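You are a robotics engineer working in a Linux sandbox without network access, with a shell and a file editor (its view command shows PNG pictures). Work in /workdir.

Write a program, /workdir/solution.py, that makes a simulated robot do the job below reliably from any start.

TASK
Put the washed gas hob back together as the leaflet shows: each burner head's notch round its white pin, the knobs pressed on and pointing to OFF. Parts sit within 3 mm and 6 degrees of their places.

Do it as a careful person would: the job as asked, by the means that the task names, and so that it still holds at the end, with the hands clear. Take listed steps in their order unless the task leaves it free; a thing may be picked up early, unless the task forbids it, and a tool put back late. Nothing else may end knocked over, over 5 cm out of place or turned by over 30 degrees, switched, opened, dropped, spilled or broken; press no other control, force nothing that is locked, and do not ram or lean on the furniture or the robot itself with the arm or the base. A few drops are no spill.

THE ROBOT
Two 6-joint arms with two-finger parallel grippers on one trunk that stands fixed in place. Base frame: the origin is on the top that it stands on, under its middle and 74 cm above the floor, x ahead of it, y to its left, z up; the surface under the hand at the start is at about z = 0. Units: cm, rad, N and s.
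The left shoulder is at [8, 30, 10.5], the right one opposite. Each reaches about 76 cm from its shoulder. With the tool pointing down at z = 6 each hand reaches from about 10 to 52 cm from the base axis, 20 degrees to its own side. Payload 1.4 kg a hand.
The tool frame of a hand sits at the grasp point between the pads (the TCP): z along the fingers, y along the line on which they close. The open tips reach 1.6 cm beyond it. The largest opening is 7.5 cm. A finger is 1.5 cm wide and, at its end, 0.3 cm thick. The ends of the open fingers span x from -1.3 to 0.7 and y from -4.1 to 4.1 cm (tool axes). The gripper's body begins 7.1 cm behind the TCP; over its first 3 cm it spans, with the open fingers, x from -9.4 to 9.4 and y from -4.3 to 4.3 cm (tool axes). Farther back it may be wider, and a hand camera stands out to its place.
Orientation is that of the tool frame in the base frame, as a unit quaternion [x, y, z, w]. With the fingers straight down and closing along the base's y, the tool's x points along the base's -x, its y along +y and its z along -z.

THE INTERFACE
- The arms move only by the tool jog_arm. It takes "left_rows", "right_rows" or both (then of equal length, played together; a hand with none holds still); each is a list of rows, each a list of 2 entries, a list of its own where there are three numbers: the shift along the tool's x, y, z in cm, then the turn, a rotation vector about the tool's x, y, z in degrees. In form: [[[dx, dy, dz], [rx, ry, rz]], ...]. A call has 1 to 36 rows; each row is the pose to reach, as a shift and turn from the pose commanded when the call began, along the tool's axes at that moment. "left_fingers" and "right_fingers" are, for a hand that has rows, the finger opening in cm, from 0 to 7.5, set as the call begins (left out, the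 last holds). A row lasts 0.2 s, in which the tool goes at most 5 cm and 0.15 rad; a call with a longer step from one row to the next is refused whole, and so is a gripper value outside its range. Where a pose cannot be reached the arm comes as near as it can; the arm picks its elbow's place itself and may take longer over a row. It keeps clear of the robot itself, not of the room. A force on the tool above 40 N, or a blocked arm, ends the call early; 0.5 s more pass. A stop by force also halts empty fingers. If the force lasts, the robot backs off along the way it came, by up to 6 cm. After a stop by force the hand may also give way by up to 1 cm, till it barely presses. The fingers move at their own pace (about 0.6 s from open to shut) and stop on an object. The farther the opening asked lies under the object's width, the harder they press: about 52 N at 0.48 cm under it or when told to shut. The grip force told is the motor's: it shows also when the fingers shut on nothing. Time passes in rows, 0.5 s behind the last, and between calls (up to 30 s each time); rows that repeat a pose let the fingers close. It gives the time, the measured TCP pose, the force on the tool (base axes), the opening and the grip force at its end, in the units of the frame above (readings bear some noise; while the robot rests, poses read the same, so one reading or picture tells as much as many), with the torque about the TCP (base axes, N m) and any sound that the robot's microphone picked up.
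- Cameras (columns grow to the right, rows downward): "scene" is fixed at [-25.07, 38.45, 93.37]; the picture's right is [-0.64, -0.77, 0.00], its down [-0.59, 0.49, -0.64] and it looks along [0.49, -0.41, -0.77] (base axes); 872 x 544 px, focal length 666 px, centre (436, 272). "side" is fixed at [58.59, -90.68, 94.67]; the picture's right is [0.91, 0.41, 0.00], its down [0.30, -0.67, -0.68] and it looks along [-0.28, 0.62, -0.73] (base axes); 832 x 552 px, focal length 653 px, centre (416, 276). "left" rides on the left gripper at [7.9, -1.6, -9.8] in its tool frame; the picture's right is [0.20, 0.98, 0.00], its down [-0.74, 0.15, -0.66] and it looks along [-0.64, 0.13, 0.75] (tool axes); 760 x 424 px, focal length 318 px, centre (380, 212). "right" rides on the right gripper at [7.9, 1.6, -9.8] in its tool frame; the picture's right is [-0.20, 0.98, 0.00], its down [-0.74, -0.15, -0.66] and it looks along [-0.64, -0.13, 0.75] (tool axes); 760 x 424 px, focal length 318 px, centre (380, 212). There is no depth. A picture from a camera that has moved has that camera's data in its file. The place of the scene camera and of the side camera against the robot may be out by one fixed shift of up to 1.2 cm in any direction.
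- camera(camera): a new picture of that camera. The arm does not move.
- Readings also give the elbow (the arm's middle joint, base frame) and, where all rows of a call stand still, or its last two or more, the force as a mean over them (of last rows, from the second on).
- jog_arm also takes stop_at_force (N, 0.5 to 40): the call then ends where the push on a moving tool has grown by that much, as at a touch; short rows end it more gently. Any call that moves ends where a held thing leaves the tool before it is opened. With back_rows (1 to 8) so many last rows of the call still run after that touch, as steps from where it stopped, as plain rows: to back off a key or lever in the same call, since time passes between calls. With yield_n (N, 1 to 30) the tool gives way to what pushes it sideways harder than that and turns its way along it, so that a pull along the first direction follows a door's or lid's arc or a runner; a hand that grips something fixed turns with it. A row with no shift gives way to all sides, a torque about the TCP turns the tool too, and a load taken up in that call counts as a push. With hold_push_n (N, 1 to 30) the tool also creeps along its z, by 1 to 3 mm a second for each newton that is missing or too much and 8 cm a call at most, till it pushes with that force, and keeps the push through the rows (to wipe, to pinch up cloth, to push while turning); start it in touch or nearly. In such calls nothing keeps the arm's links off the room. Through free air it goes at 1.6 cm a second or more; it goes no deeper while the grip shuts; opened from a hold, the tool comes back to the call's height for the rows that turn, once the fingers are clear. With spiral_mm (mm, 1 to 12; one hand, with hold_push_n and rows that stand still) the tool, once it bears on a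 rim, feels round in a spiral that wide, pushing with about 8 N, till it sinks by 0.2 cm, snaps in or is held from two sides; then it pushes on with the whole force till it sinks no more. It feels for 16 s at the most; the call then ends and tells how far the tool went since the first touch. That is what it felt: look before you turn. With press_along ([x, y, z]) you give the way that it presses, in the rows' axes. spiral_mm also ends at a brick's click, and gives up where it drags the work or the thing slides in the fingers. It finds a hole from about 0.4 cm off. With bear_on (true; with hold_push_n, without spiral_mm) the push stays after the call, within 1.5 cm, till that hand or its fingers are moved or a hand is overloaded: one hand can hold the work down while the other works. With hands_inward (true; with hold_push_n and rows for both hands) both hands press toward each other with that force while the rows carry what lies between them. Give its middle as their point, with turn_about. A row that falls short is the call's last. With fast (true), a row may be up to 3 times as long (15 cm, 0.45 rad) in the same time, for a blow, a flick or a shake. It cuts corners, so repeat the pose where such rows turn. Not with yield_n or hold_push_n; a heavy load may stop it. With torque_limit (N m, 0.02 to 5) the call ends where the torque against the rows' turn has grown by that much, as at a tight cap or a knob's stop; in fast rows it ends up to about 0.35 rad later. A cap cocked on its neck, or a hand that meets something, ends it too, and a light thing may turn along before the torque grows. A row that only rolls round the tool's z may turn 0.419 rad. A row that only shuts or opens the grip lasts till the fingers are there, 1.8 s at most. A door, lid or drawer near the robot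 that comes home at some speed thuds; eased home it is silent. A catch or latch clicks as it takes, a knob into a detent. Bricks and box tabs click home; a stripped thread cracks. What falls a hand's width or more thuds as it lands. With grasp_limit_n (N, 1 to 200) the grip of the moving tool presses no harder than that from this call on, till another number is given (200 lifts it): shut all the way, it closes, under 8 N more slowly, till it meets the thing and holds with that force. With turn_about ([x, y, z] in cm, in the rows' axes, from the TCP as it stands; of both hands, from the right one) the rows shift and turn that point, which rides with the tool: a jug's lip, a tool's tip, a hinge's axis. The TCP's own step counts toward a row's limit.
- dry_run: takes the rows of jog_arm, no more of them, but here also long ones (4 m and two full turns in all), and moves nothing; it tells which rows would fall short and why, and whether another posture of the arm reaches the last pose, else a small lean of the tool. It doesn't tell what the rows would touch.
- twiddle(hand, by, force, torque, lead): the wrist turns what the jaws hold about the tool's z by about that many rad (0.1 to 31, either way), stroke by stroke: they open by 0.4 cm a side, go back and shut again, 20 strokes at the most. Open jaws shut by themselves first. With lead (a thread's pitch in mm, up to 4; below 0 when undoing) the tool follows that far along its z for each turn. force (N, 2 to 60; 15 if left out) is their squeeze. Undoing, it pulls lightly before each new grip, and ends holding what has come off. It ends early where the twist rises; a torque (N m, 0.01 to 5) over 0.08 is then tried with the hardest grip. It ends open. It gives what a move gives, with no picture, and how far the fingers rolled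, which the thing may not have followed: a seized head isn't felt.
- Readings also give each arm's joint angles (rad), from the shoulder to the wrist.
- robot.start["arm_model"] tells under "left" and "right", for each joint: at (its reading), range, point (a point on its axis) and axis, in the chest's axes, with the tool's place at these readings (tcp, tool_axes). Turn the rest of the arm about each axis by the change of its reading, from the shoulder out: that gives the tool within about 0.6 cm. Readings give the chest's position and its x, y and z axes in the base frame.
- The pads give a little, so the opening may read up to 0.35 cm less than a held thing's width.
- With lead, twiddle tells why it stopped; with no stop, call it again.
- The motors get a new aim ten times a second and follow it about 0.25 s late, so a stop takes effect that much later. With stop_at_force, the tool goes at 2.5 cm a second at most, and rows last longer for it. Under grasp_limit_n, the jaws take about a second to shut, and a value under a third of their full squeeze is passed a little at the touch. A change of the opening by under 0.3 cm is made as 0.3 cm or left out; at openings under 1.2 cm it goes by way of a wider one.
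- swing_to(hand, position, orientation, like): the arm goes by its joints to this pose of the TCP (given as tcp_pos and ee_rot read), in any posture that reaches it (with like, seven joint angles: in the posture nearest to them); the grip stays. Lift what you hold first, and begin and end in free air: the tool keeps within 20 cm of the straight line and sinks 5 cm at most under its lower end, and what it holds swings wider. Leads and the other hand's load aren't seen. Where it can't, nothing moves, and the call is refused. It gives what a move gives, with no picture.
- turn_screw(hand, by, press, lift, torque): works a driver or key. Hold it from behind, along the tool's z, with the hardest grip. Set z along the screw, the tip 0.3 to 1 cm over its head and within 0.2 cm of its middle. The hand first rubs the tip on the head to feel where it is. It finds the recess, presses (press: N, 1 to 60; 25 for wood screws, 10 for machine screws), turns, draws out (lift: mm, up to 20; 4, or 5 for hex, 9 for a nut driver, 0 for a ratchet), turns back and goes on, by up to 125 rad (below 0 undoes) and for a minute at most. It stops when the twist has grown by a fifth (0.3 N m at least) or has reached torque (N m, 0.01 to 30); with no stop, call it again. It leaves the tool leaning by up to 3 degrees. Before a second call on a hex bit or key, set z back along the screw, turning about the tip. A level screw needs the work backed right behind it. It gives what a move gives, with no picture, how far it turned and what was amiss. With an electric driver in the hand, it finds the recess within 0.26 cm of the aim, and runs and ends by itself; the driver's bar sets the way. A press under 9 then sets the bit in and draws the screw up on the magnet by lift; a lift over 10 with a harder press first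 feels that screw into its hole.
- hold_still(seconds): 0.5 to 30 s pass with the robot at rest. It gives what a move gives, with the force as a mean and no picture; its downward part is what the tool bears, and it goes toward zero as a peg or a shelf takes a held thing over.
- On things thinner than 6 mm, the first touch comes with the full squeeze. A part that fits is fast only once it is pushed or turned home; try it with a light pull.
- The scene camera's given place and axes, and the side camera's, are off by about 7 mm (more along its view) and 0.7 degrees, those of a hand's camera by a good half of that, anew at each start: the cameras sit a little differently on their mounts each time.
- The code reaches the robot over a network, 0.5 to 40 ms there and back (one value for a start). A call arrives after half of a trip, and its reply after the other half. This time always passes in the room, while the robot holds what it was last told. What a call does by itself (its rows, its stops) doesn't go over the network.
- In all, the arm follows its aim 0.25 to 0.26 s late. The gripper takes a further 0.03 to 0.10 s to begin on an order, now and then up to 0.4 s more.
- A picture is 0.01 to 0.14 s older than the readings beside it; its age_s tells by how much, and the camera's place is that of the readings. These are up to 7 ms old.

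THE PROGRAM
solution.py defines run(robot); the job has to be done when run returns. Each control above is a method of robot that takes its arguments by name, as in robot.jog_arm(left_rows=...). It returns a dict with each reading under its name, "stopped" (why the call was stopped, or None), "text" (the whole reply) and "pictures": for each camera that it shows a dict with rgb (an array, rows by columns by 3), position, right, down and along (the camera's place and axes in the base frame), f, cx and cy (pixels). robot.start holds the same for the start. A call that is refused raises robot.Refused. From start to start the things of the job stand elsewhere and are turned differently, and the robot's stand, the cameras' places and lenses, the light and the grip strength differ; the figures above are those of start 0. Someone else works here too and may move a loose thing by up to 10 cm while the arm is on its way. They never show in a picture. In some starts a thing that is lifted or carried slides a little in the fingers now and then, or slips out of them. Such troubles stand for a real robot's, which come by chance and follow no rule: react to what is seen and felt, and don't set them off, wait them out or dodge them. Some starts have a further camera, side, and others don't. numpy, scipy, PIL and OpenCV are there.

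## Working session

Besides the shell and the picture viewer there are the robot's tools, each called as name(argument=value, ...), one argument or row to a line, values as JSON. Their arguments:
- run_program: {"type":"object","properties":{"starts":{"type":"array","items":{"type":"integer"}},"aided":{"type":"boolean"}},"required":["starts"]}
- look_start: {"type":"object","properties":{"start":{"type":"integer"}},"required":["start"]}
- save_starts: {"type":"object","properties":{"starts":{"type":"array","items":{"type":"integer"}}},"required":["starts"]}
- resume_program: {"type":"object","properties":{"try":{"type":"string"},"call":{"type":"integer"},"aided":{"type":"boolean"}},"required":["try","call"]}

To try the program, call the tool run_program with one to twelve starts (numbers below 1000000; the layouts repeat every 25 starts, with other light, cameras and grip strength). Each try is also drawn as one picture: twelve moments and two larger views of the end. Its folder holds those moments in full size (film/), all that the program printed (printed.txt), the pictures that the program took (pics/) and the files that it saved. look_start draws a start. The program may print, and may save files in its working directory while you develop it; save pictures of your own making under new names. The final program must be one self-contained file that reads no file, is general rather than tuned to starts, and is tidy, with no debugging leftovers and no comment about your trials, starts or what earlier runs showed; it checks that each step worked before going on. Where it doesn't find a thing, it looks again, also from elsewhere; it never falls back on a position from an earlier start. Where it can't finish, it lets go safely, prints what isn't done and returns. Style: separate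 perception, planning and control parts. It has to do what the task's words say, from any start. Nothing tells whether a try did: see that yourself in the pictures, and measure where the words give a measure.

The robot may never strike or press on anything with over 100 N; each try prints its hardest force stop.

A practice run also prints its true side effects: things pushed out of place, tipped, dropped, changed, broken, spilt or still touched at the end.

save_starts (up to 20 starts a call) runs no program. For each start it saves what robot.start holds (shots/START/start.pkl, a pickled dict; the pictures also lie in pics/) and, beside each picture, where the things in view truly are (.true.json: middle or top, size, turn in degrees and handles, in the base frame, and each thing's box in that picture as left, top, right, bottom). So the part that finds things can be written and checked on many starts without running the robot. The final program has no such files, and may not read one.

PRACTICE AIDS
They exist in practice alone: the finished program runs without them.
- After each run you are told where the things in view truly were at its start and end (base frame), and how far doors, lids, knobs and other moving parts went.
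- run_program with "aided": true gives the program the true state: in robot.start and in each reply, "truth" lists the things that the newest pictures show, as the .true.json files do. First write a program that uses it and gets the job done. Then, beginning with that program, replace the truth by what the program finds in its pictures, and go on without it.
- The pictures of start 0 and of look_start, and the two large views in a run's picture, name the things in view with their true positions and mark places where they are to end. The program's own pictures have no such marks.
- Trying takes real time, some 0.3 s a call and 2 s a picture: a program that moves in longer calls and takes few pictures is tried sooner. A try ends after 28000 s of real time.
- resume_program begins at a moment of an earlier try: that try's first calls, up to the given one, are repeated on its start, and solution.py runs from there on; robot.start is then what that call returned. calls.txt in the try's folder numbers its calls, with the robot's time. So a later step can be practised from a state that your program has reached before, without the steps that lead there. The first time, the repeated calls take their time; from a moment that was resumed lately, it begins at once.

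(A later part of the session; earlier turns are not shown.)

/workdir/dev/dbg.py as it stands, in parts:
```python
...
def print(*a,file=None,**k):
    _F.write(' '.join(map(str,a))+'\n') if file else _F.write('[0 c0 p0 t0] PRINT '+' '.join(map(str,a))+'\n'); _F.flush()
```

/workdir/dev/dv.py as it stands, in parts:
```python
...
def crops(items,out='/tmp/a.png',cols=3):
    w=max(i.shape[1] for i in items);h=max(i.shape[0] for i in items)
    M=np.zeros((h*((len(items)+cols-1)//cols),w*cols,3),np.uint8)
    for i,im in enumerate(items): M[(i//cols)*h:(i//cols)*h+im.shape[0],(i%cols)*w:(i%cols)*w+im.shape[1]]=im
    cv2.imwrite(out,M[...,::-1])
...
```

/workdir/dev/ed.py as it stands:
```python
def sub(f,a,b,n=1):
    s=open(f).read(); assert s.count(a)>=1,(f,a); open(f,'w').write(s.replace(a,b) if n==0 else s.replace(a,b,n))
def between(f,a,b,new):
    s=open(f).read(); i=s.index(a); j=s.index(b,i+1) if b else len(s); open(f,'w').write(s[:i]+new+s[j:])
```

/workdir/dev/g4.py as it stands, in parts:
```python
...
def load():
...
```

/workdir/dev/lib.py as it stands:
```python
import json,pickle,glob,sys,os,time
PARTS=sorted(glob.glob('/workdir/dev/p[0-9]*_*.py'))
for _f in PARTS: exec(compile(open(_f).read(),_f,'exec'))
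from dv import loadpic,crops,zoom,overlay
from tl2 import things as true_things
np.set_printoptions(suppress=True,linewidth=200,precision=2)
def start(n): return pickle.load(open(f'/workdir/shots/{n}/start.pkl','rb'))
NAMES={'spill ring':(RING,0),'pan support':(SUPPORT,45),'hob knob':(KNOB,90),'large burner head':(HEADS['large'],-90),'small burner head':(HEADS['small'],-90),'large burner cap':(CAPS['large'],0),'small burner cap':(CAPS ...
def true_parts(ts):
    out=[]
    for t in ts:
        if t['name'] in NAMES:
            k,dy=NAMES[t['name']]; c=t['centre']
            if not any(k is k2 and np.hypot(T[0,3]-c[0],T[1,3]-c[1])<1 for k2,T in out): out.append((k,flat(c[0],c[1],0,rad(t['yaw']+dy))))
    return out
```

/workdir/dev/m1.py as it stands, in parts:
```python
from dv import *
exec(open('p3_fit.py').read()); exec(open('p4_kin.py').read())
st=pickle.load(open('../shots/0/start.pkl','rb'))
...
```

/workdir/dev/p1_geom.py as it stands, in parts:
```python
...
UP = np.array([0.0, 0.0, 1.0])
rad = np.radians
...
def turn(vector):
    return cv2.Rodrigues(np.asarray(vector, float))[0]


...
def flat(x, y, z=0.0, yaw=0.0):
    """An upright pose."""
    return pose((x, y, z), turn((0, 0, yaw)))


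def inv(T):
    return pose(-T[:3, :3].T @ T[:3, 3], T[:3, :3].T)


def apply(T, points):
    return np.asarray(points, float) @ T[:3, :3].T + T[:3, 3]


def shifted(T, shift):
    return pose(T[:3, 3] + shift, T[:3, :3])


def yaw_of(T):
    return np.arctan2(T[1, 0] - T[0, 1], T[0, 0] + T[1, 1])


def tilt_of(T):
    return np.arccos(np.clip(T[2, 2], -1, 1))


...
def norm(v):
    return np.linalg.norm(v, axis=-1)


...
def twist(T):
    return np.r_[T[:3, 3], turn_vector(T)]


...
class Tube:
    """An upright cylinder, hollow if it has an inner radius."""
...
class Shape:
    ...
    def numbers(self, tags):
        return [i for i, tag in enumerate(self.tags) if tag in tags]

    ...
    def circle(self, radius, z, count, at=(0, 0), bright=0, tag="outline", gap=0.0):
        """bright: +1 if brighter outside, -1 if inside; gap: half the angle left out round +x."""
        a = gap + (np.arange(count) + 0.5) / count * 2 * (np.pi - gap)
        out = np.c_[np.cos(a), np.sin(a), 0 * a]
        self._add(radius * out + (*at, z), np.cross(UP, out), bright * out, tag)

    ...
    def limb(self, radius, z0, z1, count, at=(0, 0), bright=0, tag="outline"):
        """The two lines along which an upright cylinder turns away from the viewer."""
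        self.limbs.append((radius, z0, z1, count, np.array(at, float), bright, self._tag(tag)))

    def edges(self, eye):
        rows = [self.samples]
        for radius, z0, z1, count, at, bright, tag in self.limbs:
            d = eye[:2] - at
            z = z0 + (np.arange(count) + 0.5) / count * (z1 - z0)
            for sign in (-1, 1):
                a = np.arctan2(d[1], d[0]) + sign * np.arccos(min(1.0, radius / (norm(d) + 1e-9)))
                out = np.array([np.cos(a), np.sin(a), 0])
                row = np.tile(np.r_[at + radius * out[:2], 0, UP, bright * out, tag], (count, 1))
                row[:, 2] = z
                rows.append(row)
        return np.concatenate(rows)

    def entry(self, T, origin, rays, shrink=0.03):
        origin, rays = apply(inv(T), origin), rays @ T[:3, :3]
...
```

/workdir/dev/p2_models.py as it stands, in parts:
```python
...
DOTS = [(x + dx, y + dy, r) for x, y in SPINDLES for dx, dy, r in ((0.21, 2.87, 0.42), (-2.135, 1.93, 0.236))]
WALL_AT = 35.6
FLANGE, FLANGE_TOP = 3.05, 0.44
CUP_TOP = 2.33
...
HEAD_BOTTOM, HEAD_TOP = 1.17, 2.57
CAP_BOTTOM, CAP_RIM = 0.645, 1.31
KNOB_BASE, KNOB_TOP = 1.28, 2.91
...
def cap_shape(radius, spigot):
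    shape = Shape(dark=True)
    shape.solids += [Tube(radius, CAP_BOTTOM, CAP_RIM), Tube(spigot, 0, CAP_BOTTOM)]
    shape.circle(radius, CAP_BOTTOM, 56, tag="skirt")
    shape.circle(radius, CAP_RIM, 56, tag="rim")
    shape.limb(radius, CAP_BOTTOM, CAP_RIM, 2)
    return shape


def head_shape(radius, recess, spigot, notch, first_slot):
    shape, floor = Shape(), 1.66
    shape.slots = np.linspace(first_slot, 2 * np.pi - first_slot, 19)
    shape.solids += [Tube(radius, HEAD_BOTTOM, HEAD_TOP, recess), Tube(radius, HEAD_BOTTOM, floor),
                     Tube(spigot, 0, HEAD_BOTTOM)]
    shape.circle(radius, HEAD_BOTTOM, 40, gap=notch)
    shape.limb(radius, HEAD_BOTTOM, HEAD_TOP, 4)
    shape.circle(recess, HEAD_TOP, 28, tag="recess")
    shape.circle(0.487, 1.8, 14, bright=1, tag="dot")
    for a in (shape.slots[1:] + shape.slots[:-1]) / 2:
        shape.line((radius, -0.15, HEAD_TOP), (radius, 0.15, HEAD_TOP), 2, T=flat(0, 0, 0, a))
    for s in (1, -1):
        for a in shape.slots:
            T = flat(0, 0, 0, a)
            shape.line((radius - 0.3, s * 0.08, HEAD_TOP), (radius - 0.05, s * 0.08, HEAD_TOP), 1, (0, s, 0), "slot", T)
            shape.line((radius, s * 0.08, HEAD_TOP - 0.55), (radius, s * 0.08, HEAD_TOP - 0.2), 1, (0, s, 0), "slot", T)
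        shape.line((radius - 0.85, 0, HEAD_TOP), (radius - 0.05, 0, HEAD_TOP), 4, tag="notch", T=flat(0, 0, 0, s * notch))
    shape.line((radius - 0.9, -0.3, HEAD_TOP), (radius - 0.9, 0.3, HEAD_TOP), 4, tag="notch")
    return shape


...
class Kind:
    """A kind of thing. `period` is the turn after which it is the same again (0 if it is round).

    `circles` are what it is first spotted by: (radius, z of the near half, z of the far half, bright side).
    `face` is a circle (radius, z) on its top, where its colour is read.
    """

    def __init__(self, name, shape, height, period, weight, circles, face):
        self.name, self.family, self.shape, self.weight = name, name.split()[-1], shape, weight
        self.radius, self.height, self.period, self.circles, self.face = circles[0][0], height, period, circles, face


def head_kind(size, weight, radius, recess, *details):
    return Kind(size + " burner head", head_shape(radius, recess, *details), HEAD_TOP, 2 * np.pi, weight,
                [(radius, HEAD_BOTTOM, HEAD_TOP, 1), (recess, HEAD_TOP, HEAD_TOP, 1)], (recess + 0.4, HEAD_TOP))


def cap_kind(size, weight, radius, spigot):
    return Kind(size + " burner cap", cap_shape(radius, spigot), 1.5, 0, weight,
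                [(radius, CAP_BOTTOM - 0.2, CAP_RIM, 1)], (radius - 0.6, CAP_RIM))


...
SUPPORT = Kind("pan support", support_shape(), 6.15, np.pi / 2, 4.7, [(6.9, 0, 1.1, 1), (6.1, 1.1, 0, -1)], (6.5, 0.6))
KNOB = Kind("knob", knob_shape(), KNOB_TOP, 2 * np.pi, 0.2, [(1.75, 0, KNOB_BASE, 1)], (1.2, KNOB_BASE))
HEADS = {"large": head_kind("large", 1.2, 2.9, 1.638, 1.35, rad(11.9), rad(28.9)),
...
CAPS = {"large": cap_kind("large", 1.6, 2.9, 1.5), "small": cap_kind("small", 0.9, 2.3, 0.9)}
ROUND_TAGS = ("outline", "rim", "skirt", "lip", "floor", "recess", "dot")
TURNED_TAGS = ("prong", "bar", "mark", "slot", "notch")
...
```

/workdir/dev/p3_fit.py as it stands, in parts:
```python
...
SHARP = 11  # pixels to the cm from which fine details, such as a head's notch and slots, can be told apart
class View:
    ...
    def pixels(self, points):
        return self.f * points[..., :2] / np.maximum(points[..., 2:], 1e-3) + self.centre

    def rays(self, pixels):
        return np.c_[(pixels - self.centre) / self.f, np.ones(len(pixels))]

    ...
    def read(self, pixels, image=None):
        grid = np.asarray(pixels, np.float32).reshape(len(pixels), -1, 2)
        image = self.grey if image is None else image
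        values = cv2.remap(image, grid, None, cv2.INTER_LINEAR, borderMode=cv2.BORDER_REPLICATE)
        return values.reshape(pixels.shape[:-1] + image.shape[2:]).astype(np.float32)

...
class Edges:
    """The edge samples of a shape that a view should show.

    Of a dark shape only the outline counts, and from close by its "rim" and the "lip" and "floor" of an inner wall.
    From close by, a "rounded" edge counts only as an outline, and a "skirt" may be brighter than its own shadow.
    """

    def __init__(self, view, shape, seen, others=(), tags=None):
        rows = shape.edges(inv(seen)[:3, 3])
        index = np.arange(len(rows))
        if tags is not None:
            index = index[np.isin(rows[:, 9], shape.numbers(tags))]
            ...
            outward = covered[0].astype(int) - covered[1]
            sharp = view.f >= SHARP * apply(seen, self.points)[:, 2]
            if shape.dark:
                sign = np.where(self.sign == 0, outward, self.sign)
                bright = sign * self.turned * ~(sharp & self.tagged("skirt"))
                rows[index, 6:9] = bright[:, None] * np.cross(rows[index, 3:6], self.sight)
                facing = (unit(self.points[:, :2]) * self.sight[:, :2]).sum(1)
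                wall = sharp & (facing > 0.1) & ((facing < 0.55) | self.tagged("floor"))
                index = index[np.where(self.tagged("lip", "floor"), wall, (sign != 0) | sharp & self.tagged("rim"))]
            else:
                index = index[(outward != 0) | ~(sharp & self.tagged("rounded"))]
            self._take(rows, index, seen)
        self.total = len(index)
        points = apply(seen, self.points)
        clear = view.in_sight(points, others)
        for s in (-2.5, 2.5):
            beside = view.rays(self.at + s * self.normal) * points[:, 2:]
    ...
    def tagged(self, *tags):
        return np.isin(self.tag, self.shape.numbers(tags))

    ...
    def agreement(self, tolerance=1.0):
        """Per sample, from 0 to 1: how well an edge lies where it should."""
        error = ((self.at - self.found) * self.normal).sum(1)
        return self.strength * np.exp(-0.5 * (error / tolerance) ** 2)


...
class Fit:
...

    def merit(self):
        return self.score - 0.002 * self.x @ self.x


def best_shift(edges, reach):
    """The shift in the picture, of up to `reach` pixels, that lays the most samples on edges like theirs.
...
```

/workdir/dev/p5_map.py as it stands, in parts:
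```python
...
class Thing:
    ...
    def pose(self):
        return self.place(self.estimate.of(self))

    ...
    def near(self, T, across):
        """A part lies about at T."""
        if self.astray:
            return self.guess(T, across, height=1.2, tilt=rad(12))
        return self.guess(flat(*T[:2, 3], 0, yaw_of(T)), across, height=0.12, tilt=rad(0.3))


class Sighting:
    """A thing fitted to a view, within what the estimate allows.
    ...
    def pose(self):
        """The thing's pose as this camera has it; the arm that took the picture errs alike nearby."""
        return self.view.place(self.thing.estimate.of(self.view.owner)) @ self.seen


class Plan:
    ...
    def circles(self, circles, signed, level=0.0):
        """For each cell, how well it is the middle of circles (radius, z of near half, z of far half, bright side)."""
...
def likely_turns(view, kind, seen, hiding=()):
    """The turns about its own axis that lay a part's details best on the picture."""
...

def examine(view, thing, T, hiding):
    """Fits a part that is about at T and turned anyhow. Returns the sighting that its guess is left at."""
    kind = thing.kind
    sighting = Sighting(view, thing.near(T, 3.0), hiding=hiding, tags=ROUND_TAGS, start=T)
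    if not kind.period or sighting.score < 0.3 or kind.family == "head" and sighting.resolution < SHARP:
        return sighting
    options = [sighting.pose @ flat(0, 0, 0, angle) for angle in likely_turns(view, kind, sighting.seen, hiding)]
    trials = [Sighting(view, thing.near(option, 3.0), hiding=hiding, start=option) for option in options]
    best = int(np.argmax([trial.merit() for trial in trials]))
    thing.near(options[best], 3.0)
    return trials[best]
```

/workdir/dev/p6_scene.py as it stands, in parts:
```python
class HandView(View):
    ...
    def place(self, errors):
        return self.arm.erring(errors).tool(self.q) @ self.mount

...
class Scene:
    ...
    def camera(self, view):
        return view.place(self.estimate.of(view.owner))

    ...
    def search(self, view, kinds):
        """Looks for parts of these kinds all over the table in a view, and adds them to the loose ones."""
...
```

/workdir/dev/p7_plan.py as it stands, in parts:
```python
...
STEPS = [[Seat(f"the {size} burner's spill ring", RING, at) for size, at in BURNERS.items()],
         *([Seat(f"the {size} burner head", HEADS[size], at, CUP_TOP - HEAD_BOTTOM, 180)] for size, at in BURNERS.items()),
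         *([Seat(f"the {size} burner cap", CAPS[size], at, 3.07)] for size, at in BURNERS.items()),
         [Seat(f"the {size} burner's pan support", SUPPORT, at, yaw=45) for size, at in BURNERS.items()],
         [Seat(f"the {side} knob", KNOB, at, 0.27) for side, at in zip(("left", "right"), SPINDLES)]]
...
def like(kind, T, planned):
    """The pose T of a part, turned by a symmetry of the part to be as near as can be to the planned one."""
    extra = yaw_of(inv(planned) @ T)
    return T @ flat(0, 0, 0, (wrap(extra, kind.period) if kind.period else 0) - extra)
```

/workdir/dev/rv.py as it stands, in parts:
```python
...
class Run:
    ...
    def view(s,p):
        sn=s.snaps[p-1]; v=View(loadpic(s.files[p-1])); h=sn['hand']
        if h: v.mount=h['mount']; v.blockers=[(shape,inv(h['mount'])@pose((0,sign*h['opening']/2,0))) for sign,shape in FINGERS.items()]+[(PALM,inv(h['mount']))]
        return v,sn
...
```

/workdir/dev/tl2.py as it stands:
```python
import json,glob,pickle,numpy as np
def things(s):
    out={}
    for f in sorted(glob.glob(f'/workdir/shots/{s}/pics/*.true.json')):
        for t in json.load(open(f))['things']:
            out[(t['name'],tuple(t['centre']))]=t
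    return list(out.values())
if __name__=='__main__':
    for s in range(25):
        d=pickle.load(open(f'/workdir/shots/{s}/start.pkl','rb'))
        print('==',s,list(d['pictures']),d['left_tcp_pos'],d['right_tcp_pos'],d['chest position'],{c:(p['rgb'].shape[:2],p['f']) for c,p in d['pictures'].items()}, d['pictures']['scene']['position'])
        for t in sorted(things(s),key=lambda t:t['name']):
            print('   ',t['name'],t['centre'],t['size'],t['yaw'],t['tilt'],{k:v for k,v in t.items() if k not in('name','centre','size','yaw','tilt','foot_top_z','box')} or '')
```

View /tmp/a.png

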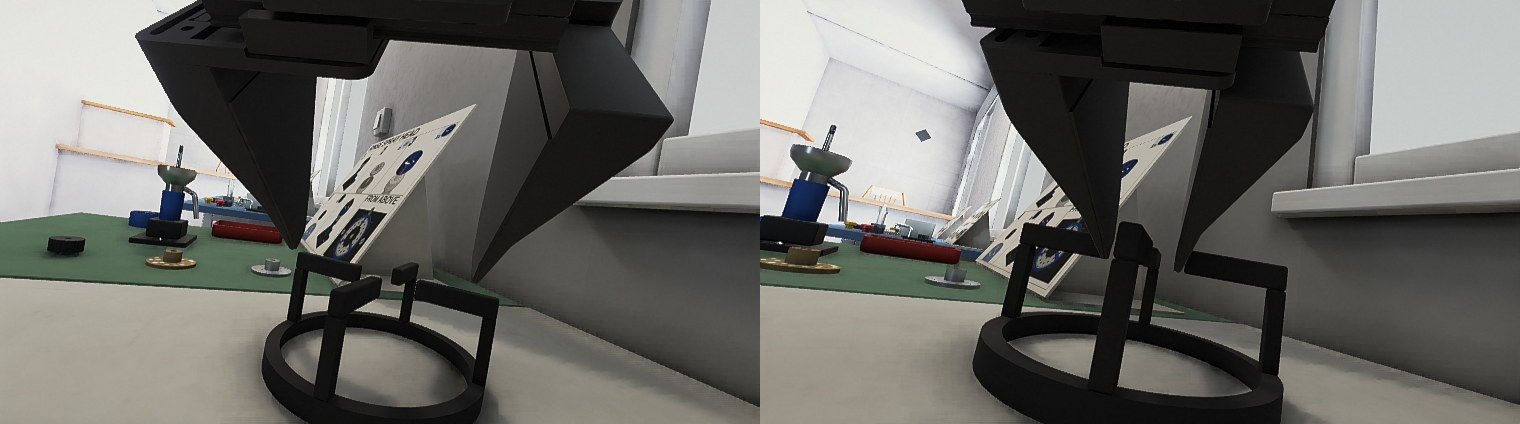

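```bash
cd /workdir/dev; cat > s24.py <<'E'
from lib import *
import re
# per confirmed part: measured offset and true offset, both in the hob's frame
H=pickle.load(open('hobs.pkl','rb')); rows={}
for d in sorted(sum((glob.glob(f'/workdir/runs/{b}_*') for b in sys.argv[1].split(',')),[])):
    try: log,sn=pickle.load(open(d+'/log.pkl','rb'))
    except Exception: continue
    n=int(d.split('start')[1])%25; P=H[n][0]; last=None
    hob=[t for s in sn for t in (s['truth'] or []) if t['name'].endswith('hob')]
    for l in open(d+'/trace.txt'):
        m=re.match(r'\[\d+ c\d+ p(\d+).*?\]\s+inspect \((\S+) (\S+) (\S+)',l)
        if m: last=int(m[1]),np.array(m.groups()[1:],float)
        if 'CONFIRMED' in l:
            name=l.split('CONFIRMED ')[1].split(' (')[0]; seat=[s for st in STEPS for s in st if s.name==name][0]; p=last[0]
            if p>=len(sn) or not sn[p-1]['truth']: continue
            T=sn[p]['placed'][-1][1]; place=like(seat.kind,seat.pose,T) if seat.kind.period else flat(*seat.pose[:3,3],yaw_of(T))
            meas=place[:3,:3]@last[1]
            c=[np.array(t['centre']) for t in sn[p-1]['truth'] if t['name'] in NAMES and NAMES[t['name']][0] is seat.kind]
            at=min(c,key=lambda e:norm(e[:2]-(P@seat.pose)[:2,3])); true=apply(inv(P),at)[:2]-seat.pose[:2,3]
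            rows.setdefault(seat.kind.family,[]).append((*meas[:2],*true))
            if re.search(sys.argv[2],name): print(d[-11:],name[4:9],'meas',meas[:2],'true',true,'%.2f'%norm(true))
for f,r in rows.items():
    r=np.array(r); print(f,len(r),'meas',r[:,:2].mean(0),r[:,:2].std(0),'true',r[:,2:].mean(0),r[:,2:].std(0),'err',(r[:,:2]-r[:,2:]).mean(0),(r[:,:2]-r[:,2:]).std(0))
E
./py s24.py 019,020 support; ./py - <<'E'
from lib import *
H=pickle.load(open('hobs.pkl','rb'))
for n in (12,17,18,22):
    t=[t for t in true_things(n) if 'hob' in t['name'] and 'knob' not in t['name']]
    print(n,twist(H[n][0]),[(x['name'],x['centre'],x['size'],x['yaw']) for x in t][:2])
E
```

```text
019_start14 large meas [-0.03  0.08] true [0.08 0.1 ] 0.13
019_start14 small meas [0.16 0.01] true [ 0.38 -0.  ] 0.38
019_start15 small meas [-0.06  0.02] true [0.01 0.07] 0.07
019_start15 large meas [-0.01  0.11] true [-0.02  0.07] 0.08
019_start17 large meas [-0.06  0.11] true [0.02 0.17] 0.17
019_start18 large meas [0.15 0.09] true [0.33 0.19] 0.38
019_start21 large meas [-0.06  0.13] true [0.06 0.23] 0.24
019_start21 small meas [0.05 0.16] true [0.26 0.23] 0.35
019_start23 small meas [0.06 0.14] true [0.13 0.15] 0.20
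019_start23 large meas [ 0.06 -0.15] true [ 0.12 -0.05] 0.13
020_start12 small meas [-0.11  0.01] true [0.04 0.04] 0.05
020_start12 large meas [-0.04  0.04] true [0.16 0.04] 0.16
020_start13 large meas [0.05 0.06] true [0.14 0.18] 0.22
020_start13 small meas [-0.01 -0.04] true [ 0.1  -0.02] 0.10
020_start16 small meas [ 0.05 -0.05] true [ 0.22 -0.06] 0.23
020_start16 large meas [-0.13 -0.09] true [ 0.  -0.1] 0.10
020_start17 large meas [0.14 0.11] true [0.32 0.27] 0.42
020_start17 small meas [ 0.08 -0.05] true [0.01 0.07] 0.07
020_start18 large meas [0.07 0.16] true [0.23 0.29] 0.36
020_start18 small meas [ 0.05 -0.11] true [ 0.25 -0.01] 0.25
020_start20 large meas [ 0.14 -0.06] true [ 0.24 -0.05] 0.25
020_start20 small meas [0.14 0.01] true [0.46 0.05] 0.46
020_start22 large meas [0.12 0.02] true [0.22 0.19] 0.30
020_start22 small meas [ 0.04 -0.03] true [0.11 0.09] 0.14
ring 28 meas [-0.03  0.02] [0.05 0.07] true [0.06 0.06] [0.06 0.09] err [-0.09 -0.05] [0.06 0.05]
head 27 meas [0.   0.01] [0.04 0.04] true [0.1  0.05] [0.07 0.06] err [-0.1  -0.05] [0.06 0.07]
cap 26 meas [0.04 0.  ] [0.09 0.05] true [0.09 0.05] [0.1  0.06] err [-0.05 -0.05] [0.07 0.05]
support 24 meas [0.04 0.03] [0.08 0.09] true [0.16 0.09] [0.13 0.11] err [-0.12 -0.06] [0.08 0.06]
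knob 11 meas [-0.01  0.01] [0.02 0.01] true [0.12 0.06] [0.05 0.04] err [-0.14 -0.05] [0.05 0.04]
12 [ 38.27 -21.04   5.     0.    -0.     0.  ] []
17 [38.36 38.91  5.    0.   -0.    0.01] [('hob leaflet', [63.3, 45.4, 13.3], [42.0, 19.3, 26.5], -88.0)]
18 [38.28 38.92  5.   -0.   -0.   -0.  ] []
22 [33.3  33.91  5.    0.   -0.    0.  ] [('hob leaflet', [58.6, 38.1, 13.3], [42.0, 19.3, 26.5], -89.0)]
```

```bash
cd /workdir/dev; grep -E " p(6[7-9]|7[0-2]|9[6-9]) " ../runs/020_start13/trace.txt | grep -v "hob sc\|measure\|engage"| cut -c1-190; echo; grep -E " p(2[89]|30|31) " ../runs/020_start16/trace.txt | grep -v "hob sc\|measure\|engage"| cut -c1-230;  cat > /tmp/q.py <<'E'
from rv import *
r=Run('020_start13'); r2=Run('020_start16')
for rr,p in((r,70),(r,97),(r2,29)): print([(t['name'],t['centre']) for t in rr.snaps[p-1]['truth'] if t['name'] in NAMES and t['centre'][2]<4])
crops([r.view(70)[0].rgb[::-1,::-1],r.view(97)[0].rgb[::-1,::-1],r2.view(29)[0].rgb[::-1,::-1]],cols=2)
E
./py /tmp/q.py
```

```text
[470 c227 p67 t384]   watch small burner cap sc 0.91 n 88 sur 1.4 dbt 0.16 (32.57 22.33 0.10 | 0.7 -0.2 -0.0) in tool (0.85 -0.14 1.87 | 7
[473 c229 p67 t388] RECOVER right small burner cap w 0.0 at [32.31 22.21  5.93]
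[475 c232 p68 t390]     hob None
[476 c232 p68 t390] comb right lca(66,-51)0.56 psu(54,11)0.79 kkn(66,-48)0.62 psu(15,-65)0.75 kkn(45,-61)0.79 kkn(15,3)0.89 sca(33,22)0.92
[476 c232 p68 t390] === serve the small burner cap rss 258 cpu 76
[483 c237 p69 t398]   watch small burner cap sc 0.94 n 69 sur 0.3 dbt 3.05 (33.20 21.94 -0.02 | 0.1 -0.1 -0.0) in tool (4.61 -0.07 7.90 | -
[483 c237 p69 t398] pick left cost 0.1 lean 5 at [0.05 0.   1.94] open 6.6
[490 c240 p70 t401] comb left lca(66,-51)0.56 psu(54,11)0.79 kkn(66,-48)0.62 psu(15,-65)0.75 kkn(45,-61)0.79 kkn(15,3)0.89 sca(34,30)0.92
[490 c240 p70 t401] MISHAP in watch the small burner cap isn't where it was
[490 c240 p70 t401] RECOVER left None w 6.59 at [33.07 21.91  5.83]
[490 c240 p70 t401] === serve the small burner cap rss 258 cpu 79
[494 c243 p71 t405]   watch small burner cap sc 0.95 n 87 sur 0.8 dbt 3.05 (34.55 29.68 0.07 | 0.1 -0.3 -0.0) in tool (4.17 0.49 7.73 | -1
[495 c243 p71 t405] pick left cost 0.1 lean 5 at [0.05 0.   1.94] open 6.6
[498 c246 p72 t408]   watch small burner cap sc 0.95 n 86 sur 0.6 dbt 0.19 (34.43 29.68 0.03 | 0.0 -0.1 0.0) in tool (0.62 0.31 5.74 | -1
[689 c337 p96 t570]   inspect (0.01 -0.08 0.04 | 0.1 -0.2 0.3)
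[689 c337 p96 t570] CONFIRMED the large burner's pan support (0.00 -0.06 0.00 | -0.0 0.0 0.3)
[689 c337 p96 t570] === serve the small burner's pan support rss 258 cpu 108
[697 c342 p97 t583]     hob None
[717 c342 p97 t583] comb right lca(66,-51)0.56 kkn(66,-48)0.62 kkn(45,-61)0.79 kkn(15,3)0.89 psu*(-1,-64)0.61
[717 c342 p97 t583] MISHAP in watch the pan support isn't where it was
[717 c342 p97 t583] RECOVER right None w 7.5 at [ 14.97 -64.57   8.95]
[717 c342 p97 t583] === serve the small burner's pan support rss 258 cpu 118
[724 c345 p98 t594]     hob None
[724 c345 p98 t594] comb right lca(66,-51)0.56 kkn(66,-48)0.62 kkn(45,-61)0.79 kkn(15,3)0.89 psu*(-1,-64)0.61 psu(16,-64)0.78
[729 c348 p99 t597]   watch pan support sc 0.90 n 116 sur 0.9 dbt 3.05 (15.50 -64.49 0.07 | -0.3 0.2 33.4) in tool (3.04 -0.37 8.92 | -
[729 c348 p99 t597] pick right cost 1.2 lean 25 at [ 3.36 -0.    6.33] open 2.8

[181 c89 p28 t133]   inspect (-0.02 -0.03 -0.11 | -0.1 0.1 -0.0)
[181 c89 p28 t133] CONFIRMED the large burner's spill ring (-0.00 -0.01 -0.00 | 0.0 0.0 -0.0)
[181 c89 p28 t133] === serve the small burner's spill ring rss 207 cpu 35
[195 c92 p29 t138] comb right lhe(20,39)0.76 she(63,-47)0.82 lca(29,-28)0.75 sca(2,-9)0.74 psu(-8,22)0.66 psu(79,-30)0.77 kkn(35,-35)0.82 kkn(15,-15)0.78 sri(18,10)0.65
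[195 c92 p29 t138] MISHAP in watch the spill ring isn't where it was
[195 c92 p29 t138] RECOVER right None w 7.49 at [17.1   9.72  9.65]
[195 c92 p29 t138] === serve the small burner's spill ring rss 207 cpu 39
[203 c95 p30 t145] comb right lhe(20,39)0.76 she(63,-47)0.82 lca(29,-28)0.75 sca(2,-9)0.74 psu(-8,22)0.66 psu(79,-30)0.77 kkn(35,-35)0.82 kkn(15,-15)0.78 sri(18,10)0.70
[206 c98 p31 t148]   watch spill ring sc 0.85 n 155 sur 0.7 dbt 3.05 (17.90 9.61 -0.07 | 0.1 0.1 -0.0) in tool (4.12 -0.22 8.03 | 9
[206 c98 p31 t148] pick right cost 1.1 lean 20 at [-0.04  5.78  1.97] open 2.2
[('pan support', [54.6, 11.0, 3.1]), ('small burner cap', [34.8, 29.6, 0.8]), ('pan support', [15.5, -64.4, 3.1]), ('hob knob', [45.0, -60.5, 1.5])]
[('pan support', [15.5, -64.4, 3.1]), ('hob knob', [45.0, -60.5, 1.5])]
[('spill ring', [17.6, 9.3, 0.9]), ('large burner head', [17.6, 37.9, 1.3]), ('large burner cap', [27.7, -28.4, 0.8]), ('pan support', [-8.5, 21.0, 3.1]), ('small burner head', [61.5, -47.0, 1.3]), ('small burner cap', [2.1, -9.6, 0.8]), ('pan support', [78.3, -30.7, 3.1]), ('hob knob', [14.2, -15.5, 1.5]), ('hob knob', [35.0, -35.3, 1.5])]
```

View /tmp/a.png

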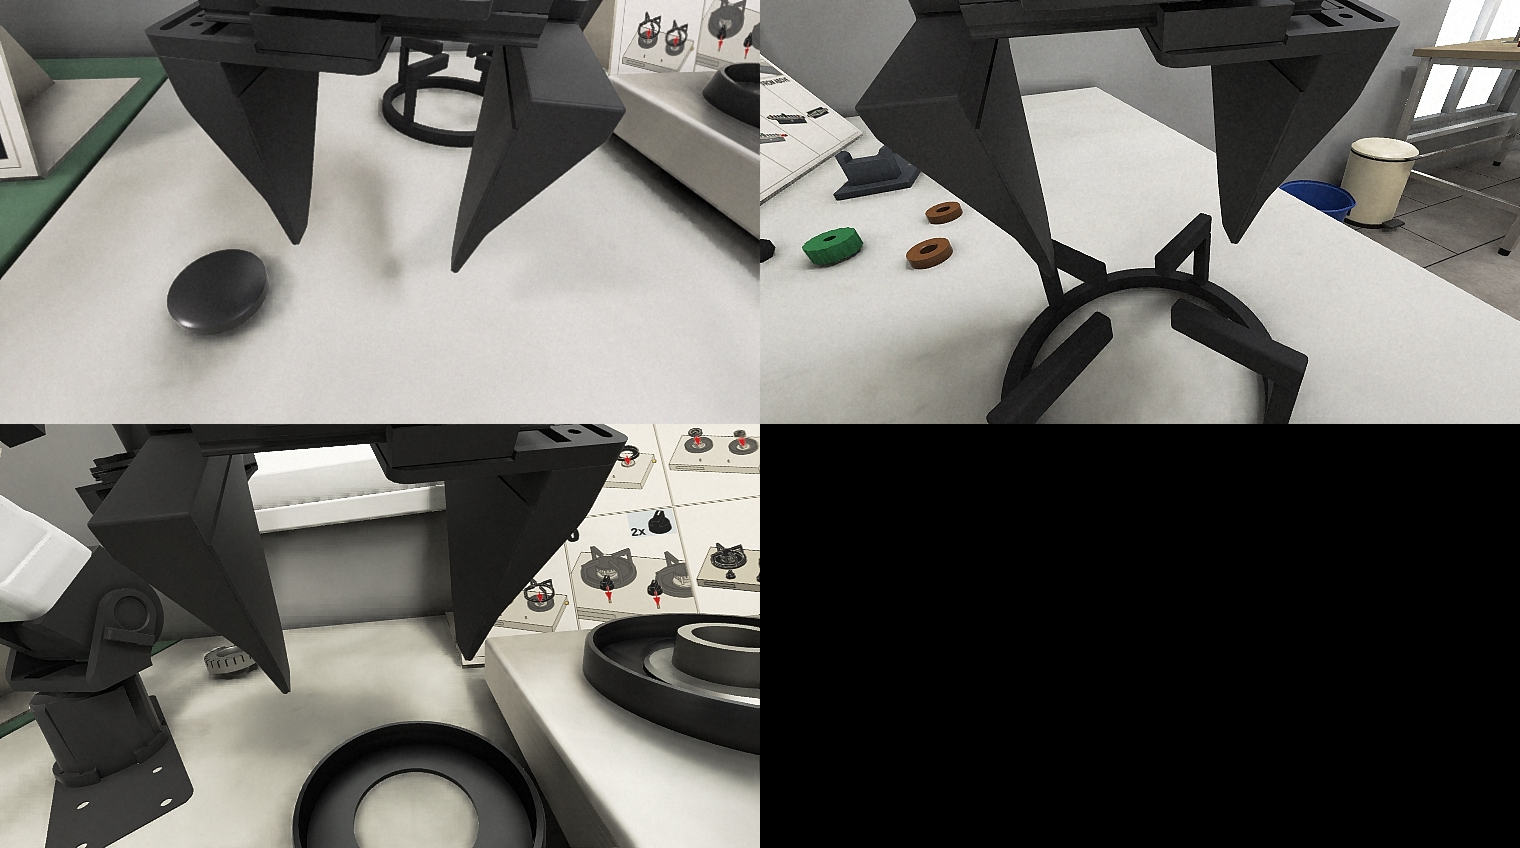

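```bash
cd /workdir/dev; cat > /tmp/e.py <<'E'
from ed import *
# ---- models
sub('p1_geom.py','''        return np.concatenate(rows)

    def entry(self, T''','''        rows = np.concatenate(rows)
        return rows[(eye[2] < 0.25 * norm(eye)) | ~np.isin(rows[:, 9], self.numbers(["spigot"]))]

    def entry(self, T''')
sub('p1_geom.py','''    def edges(self, eye):
''','''    def spigot(self, radius, length):
        """A peg underneath. From above it is in the shade, so its edges count only from below or edge-on."""
        self.solids.append(Tube(radius, 0, length))
        self.circle(radius, 0, 20, tag="spigot")
        self.limb(radius, 0, length, 3, tag="spigot")

    def edges(self, eye):
''')
sub('p2_models.py','''    shape.solids += [Tube(radius, CAP_BOTTOM, CAP_RIM), Tube(spigot, 0, CAP_BOTTOM)]
''','''    shape.solids.append(Tube(radius, CAP_BOTTOM, CAP_RIM))
    shape.spigot(spigot, CAP_BOTTOM)
''')
sub('p2_models.py','''    shape.solids += [Tube(radius, HEAD_BOTTOM, HEAD_TOP, recess), Tube(radius, HEAD_BOTTOM, floor),
                     Tube(spigot, 0, HEAD_BOTTOM)]
''','''    shape.solids += [Tube(radius, HEAD_BOTTOM, HEAD_TOP, recess), Tube(radius, HEAD_BOTTOM, floor)]
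    shape.spigot(spigot, HEAD_BOTTOM)
''')
sub('p2_models.py','''    `face` is a circle (radius, z) on its top, where its colour is read.
    """

    def __init__(self, name, shape, height, period, weight, circles, face):
        self.name, self.family, self.shape, self.weight = name, name.split()[-1], shape, weight
        self.radius, self.height, self.period, self.circles, self.face = circles[0][0], height, period, circles, face
''','''    `face` is a circle (radius, z) on its top, where its colour is read.
    `topples` are the tilts, in degrees, at which it may come to lie after a fall.
    """

    def __init__(self, name, shape, height, period, weight, circles, face, topples=()):
        self.name, self.family, self.shape, self.weight = name, name.split()[-1], shape, weight
        self.radius, self.height, self.period, self.circles, self.face = circles[0][0], height, period, circles, face
        self.topples, self.waist = topples, np.mean(circles[0][1:3]) * UP

    def lying(self, R):
        """The pose in which it is turned by R and touches the ground, with its waist above the origin."""
        return pose((*-(R @ self.waist)[:2], -(self.shape.samples[:, :3] @ R[2]).min()), R)
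''')
sub('p2_models.py','''(recess, HEAD_TOP, HEAD_TOP, 1)], (recess + 0.4, HEAD_TOP))''','''(recess, HEAD_TOP, HEAD_TOP, 1)], (recess + 0.4, HEAD_TOP), (37, 90, 180))''')
sub('p2_models.py','''(radius - 0.6, CAP_RIM))''','''(radius - 0.6, CAP_RIM), (90, 180))''')
sub('p2_models.py','''(1.2, KNOB_BASE))''','''(1.2, KNOB_BASE), (92, 127, 180))''')
sub('p2_models.py','''"recess", "dot")''','''"recess", "dot", "spigot")''')
sub('p2_models.py','''WALL_AT = 35.6
''','''TABLE_FRONT, WALL_AT = -39.0, 35.6
''')
sub('p3_fit.py','''sharp & self.tagged("rim"))]''','''sharp & self.tagged("rim", "spigot"))]''')
sub('p3_fit.py','''from close by its "rim" and the "lip" and "floor" of an inner wall.''','''from close by its "rim", "spigot" and an inner wall's "lip" and "floor".''')
# ---- sightings
sub('p5_map.py','''    def merit(self):
        return self.score + self.agreement("mark", "notch") / 4
''','''    def shows(self, *tags):
        """Whether enough of these edges should be in the picture to judge by."""
        return self.fit.edges[0].tagged(*tags).sum() > 7

    def merit(self):
        return self.score + self.agreement("mark", "notch") / 4 + self.shows("spigot") * (self.agreement("spigot") - 0.45) / 3

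    def support(self):
        """Like the score, but edges that fall on one another in the picture count once."""
        edges = self.fit.edges[0]
        firm = (edges.sign != 0) | (not edges.shape.dark)
        cells = np.round(edges.at[firm] / max(3, 0.4 * self.resolution)) @ (1, 1e4)
        _, cell, counts = np.unique(cells, return_inverse=True, return_counts=True)
        return (edges.agreement()[firm] / counts[cell]).sum() / (len(counts) + 1)
''')
between('p5_map.py','def examine(',None,'''def examine(view, thing, T, hiding):
    """Fits a part that is about at T and turned anyhow about its axis. Returns the sighting that its guess is left at."""
    kind = thing.kind
    sighting = Sighting(view, thing.near(T, 3.0), hiding=hiding, tags=ROUND_TAGS, start=T)
    if not kind.period or sighting.score < 0.3 or kind.family == "head" and sighting.resolution < SHARP:
        return sighting
    options = [sighting.pose @ flat(0, 0, 0, angle) for angle in likely_turns(view, kind, sighting.seen, hiding)]
    trials = [Sighting(view, thing.near(option, 3.0), hiding=hiding, start=option) for option in options]
    best = int(np.argmax([trial.merit() for trial in trials]))
    thing.near(options[best], 3.0)
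    return trials[best]


def fallen_poses(kind, askew):
    """How a part may lie on the ground after a fall; if `askew`, also where something props it up."""
    tilts = (0, *kind.topples) + (14, 32) * askew
    return [shifted(kind.lying(turn((0, 0, rad(heading))) @ turn((rad(tilt), 0, 0))), -0.7 * UP * (tilt in (14, 32)))
            for tilt in tilts for heading in range(0, 360, 360 if tilt % 180 == 0 else 30 if tilt > 32 else 45)]


def likely_poses(view, camera, kind, poses, reach):
    """Shifts these poses of a part by up to `reach` to where its outline best matches a view. Gives the best first."""
    bare, found = copy.copy(view), []
    bare.blockers = []
    for seen in (inv(camera) @ T for T in poses):
        edges = Edges(bare, kind.shape, seen, tags=("outline", "rim", "skirt", "recess", "spigot", "bar")[:6 if tilt_of(camera @ seen) > 2 else 5])
        if len(edges.at) > 0.6 * edges.total:
            shift, share = best_shift([edges], reach * view.f / seen[2, 3])
            ray = camera[:3, :3] @ view.rays(view.pixels(seen[None, :3, 3]) + shift)[0]
            T = camera @ seen
            found.append((share, pose(camera[:3, 3] + ray * (T - camera)[2, 3] / min(ray[2], -0.1), T[:3, :3])))
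    return [T for share, T in sorted(found, key=lambda each: -each[0]) if share > 0.4]
''')
E
./py /tmp/e.py; cat dv.py | head -40; cat only.py
```

```text
import json,pickle,glob,sys,os
from p1_geom import *
def loadpic(path):
    d=json.load(open(path.replace('.png','.json')))
    d={k:(np.array(v) if isinstance(v,list) else v) for k,v in d.items()}
    d['rgb']=cv2.imread(path)[...,::-1].copy(); return d
def crops(items,out='/tmp/a.png',cols=3):
    w=max(i.shape[1] for i in items);h=max(i.shape[0] for i in items)
    M=np.zeros((h*((len(items)+cols-1)//cols),w*cols,3),np.uint8)
    for i,im in enumerate(items): M[(i//cols)*h:(i//cols)*h+im.shape[0],(i%cols)*w:(i%cols)*w+im.shape[1]]=im
    cv2.imwrite(out,M[...,::-1])
def zoom(rgb,u,v,r,k=4,gamma=1.0,rot=True):
    if rot: rgb=rgb[::-1,::-1]
    p=cv2.copyMakeBorder(np.ascontiguousarray(rgb),r,r,r,r,cv2.BORDER_CONSTANT)
    c=cv2.resize(p[v:v+2*r,u:u+2*r],None,fx=k,fy=k,interpolation=cv2.INTER_CUBIC)
    return (255*(c/255.)**gamma).astype(np.uint8)
def tool_of(r,s): return pose(r[s+'_tcp_pos'],Rotation.from_quat(r[s+'_ee_rot']).as_matrix())
np.set_printoptions(suppress=True,linewidth=200,precision=2)
def overlay(view,edges_list,k=2,found=False,gamma=0.7):
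    im=cv2.resize((255*(view.rgb/255)**gamma).astype(np.uint8),None,fx=k,fy=k,interpolation=cv2.INTER_CUBIC)
    for e in edges_list:
        ag=e.agreement() if hasattr(e,'found') else np.ones(len(e.at))
        for p,a in zip(e.at,ag):
            cv2.circle(im,tuple(np.round(((p+.5)*k-.5)*8).astype(int)),8,(0,255,0) if a>0.4 else (255,0,0),-1,cv2.LINE_AA,3)
    return im
STEPS[:] = STEPS[-1:]
```

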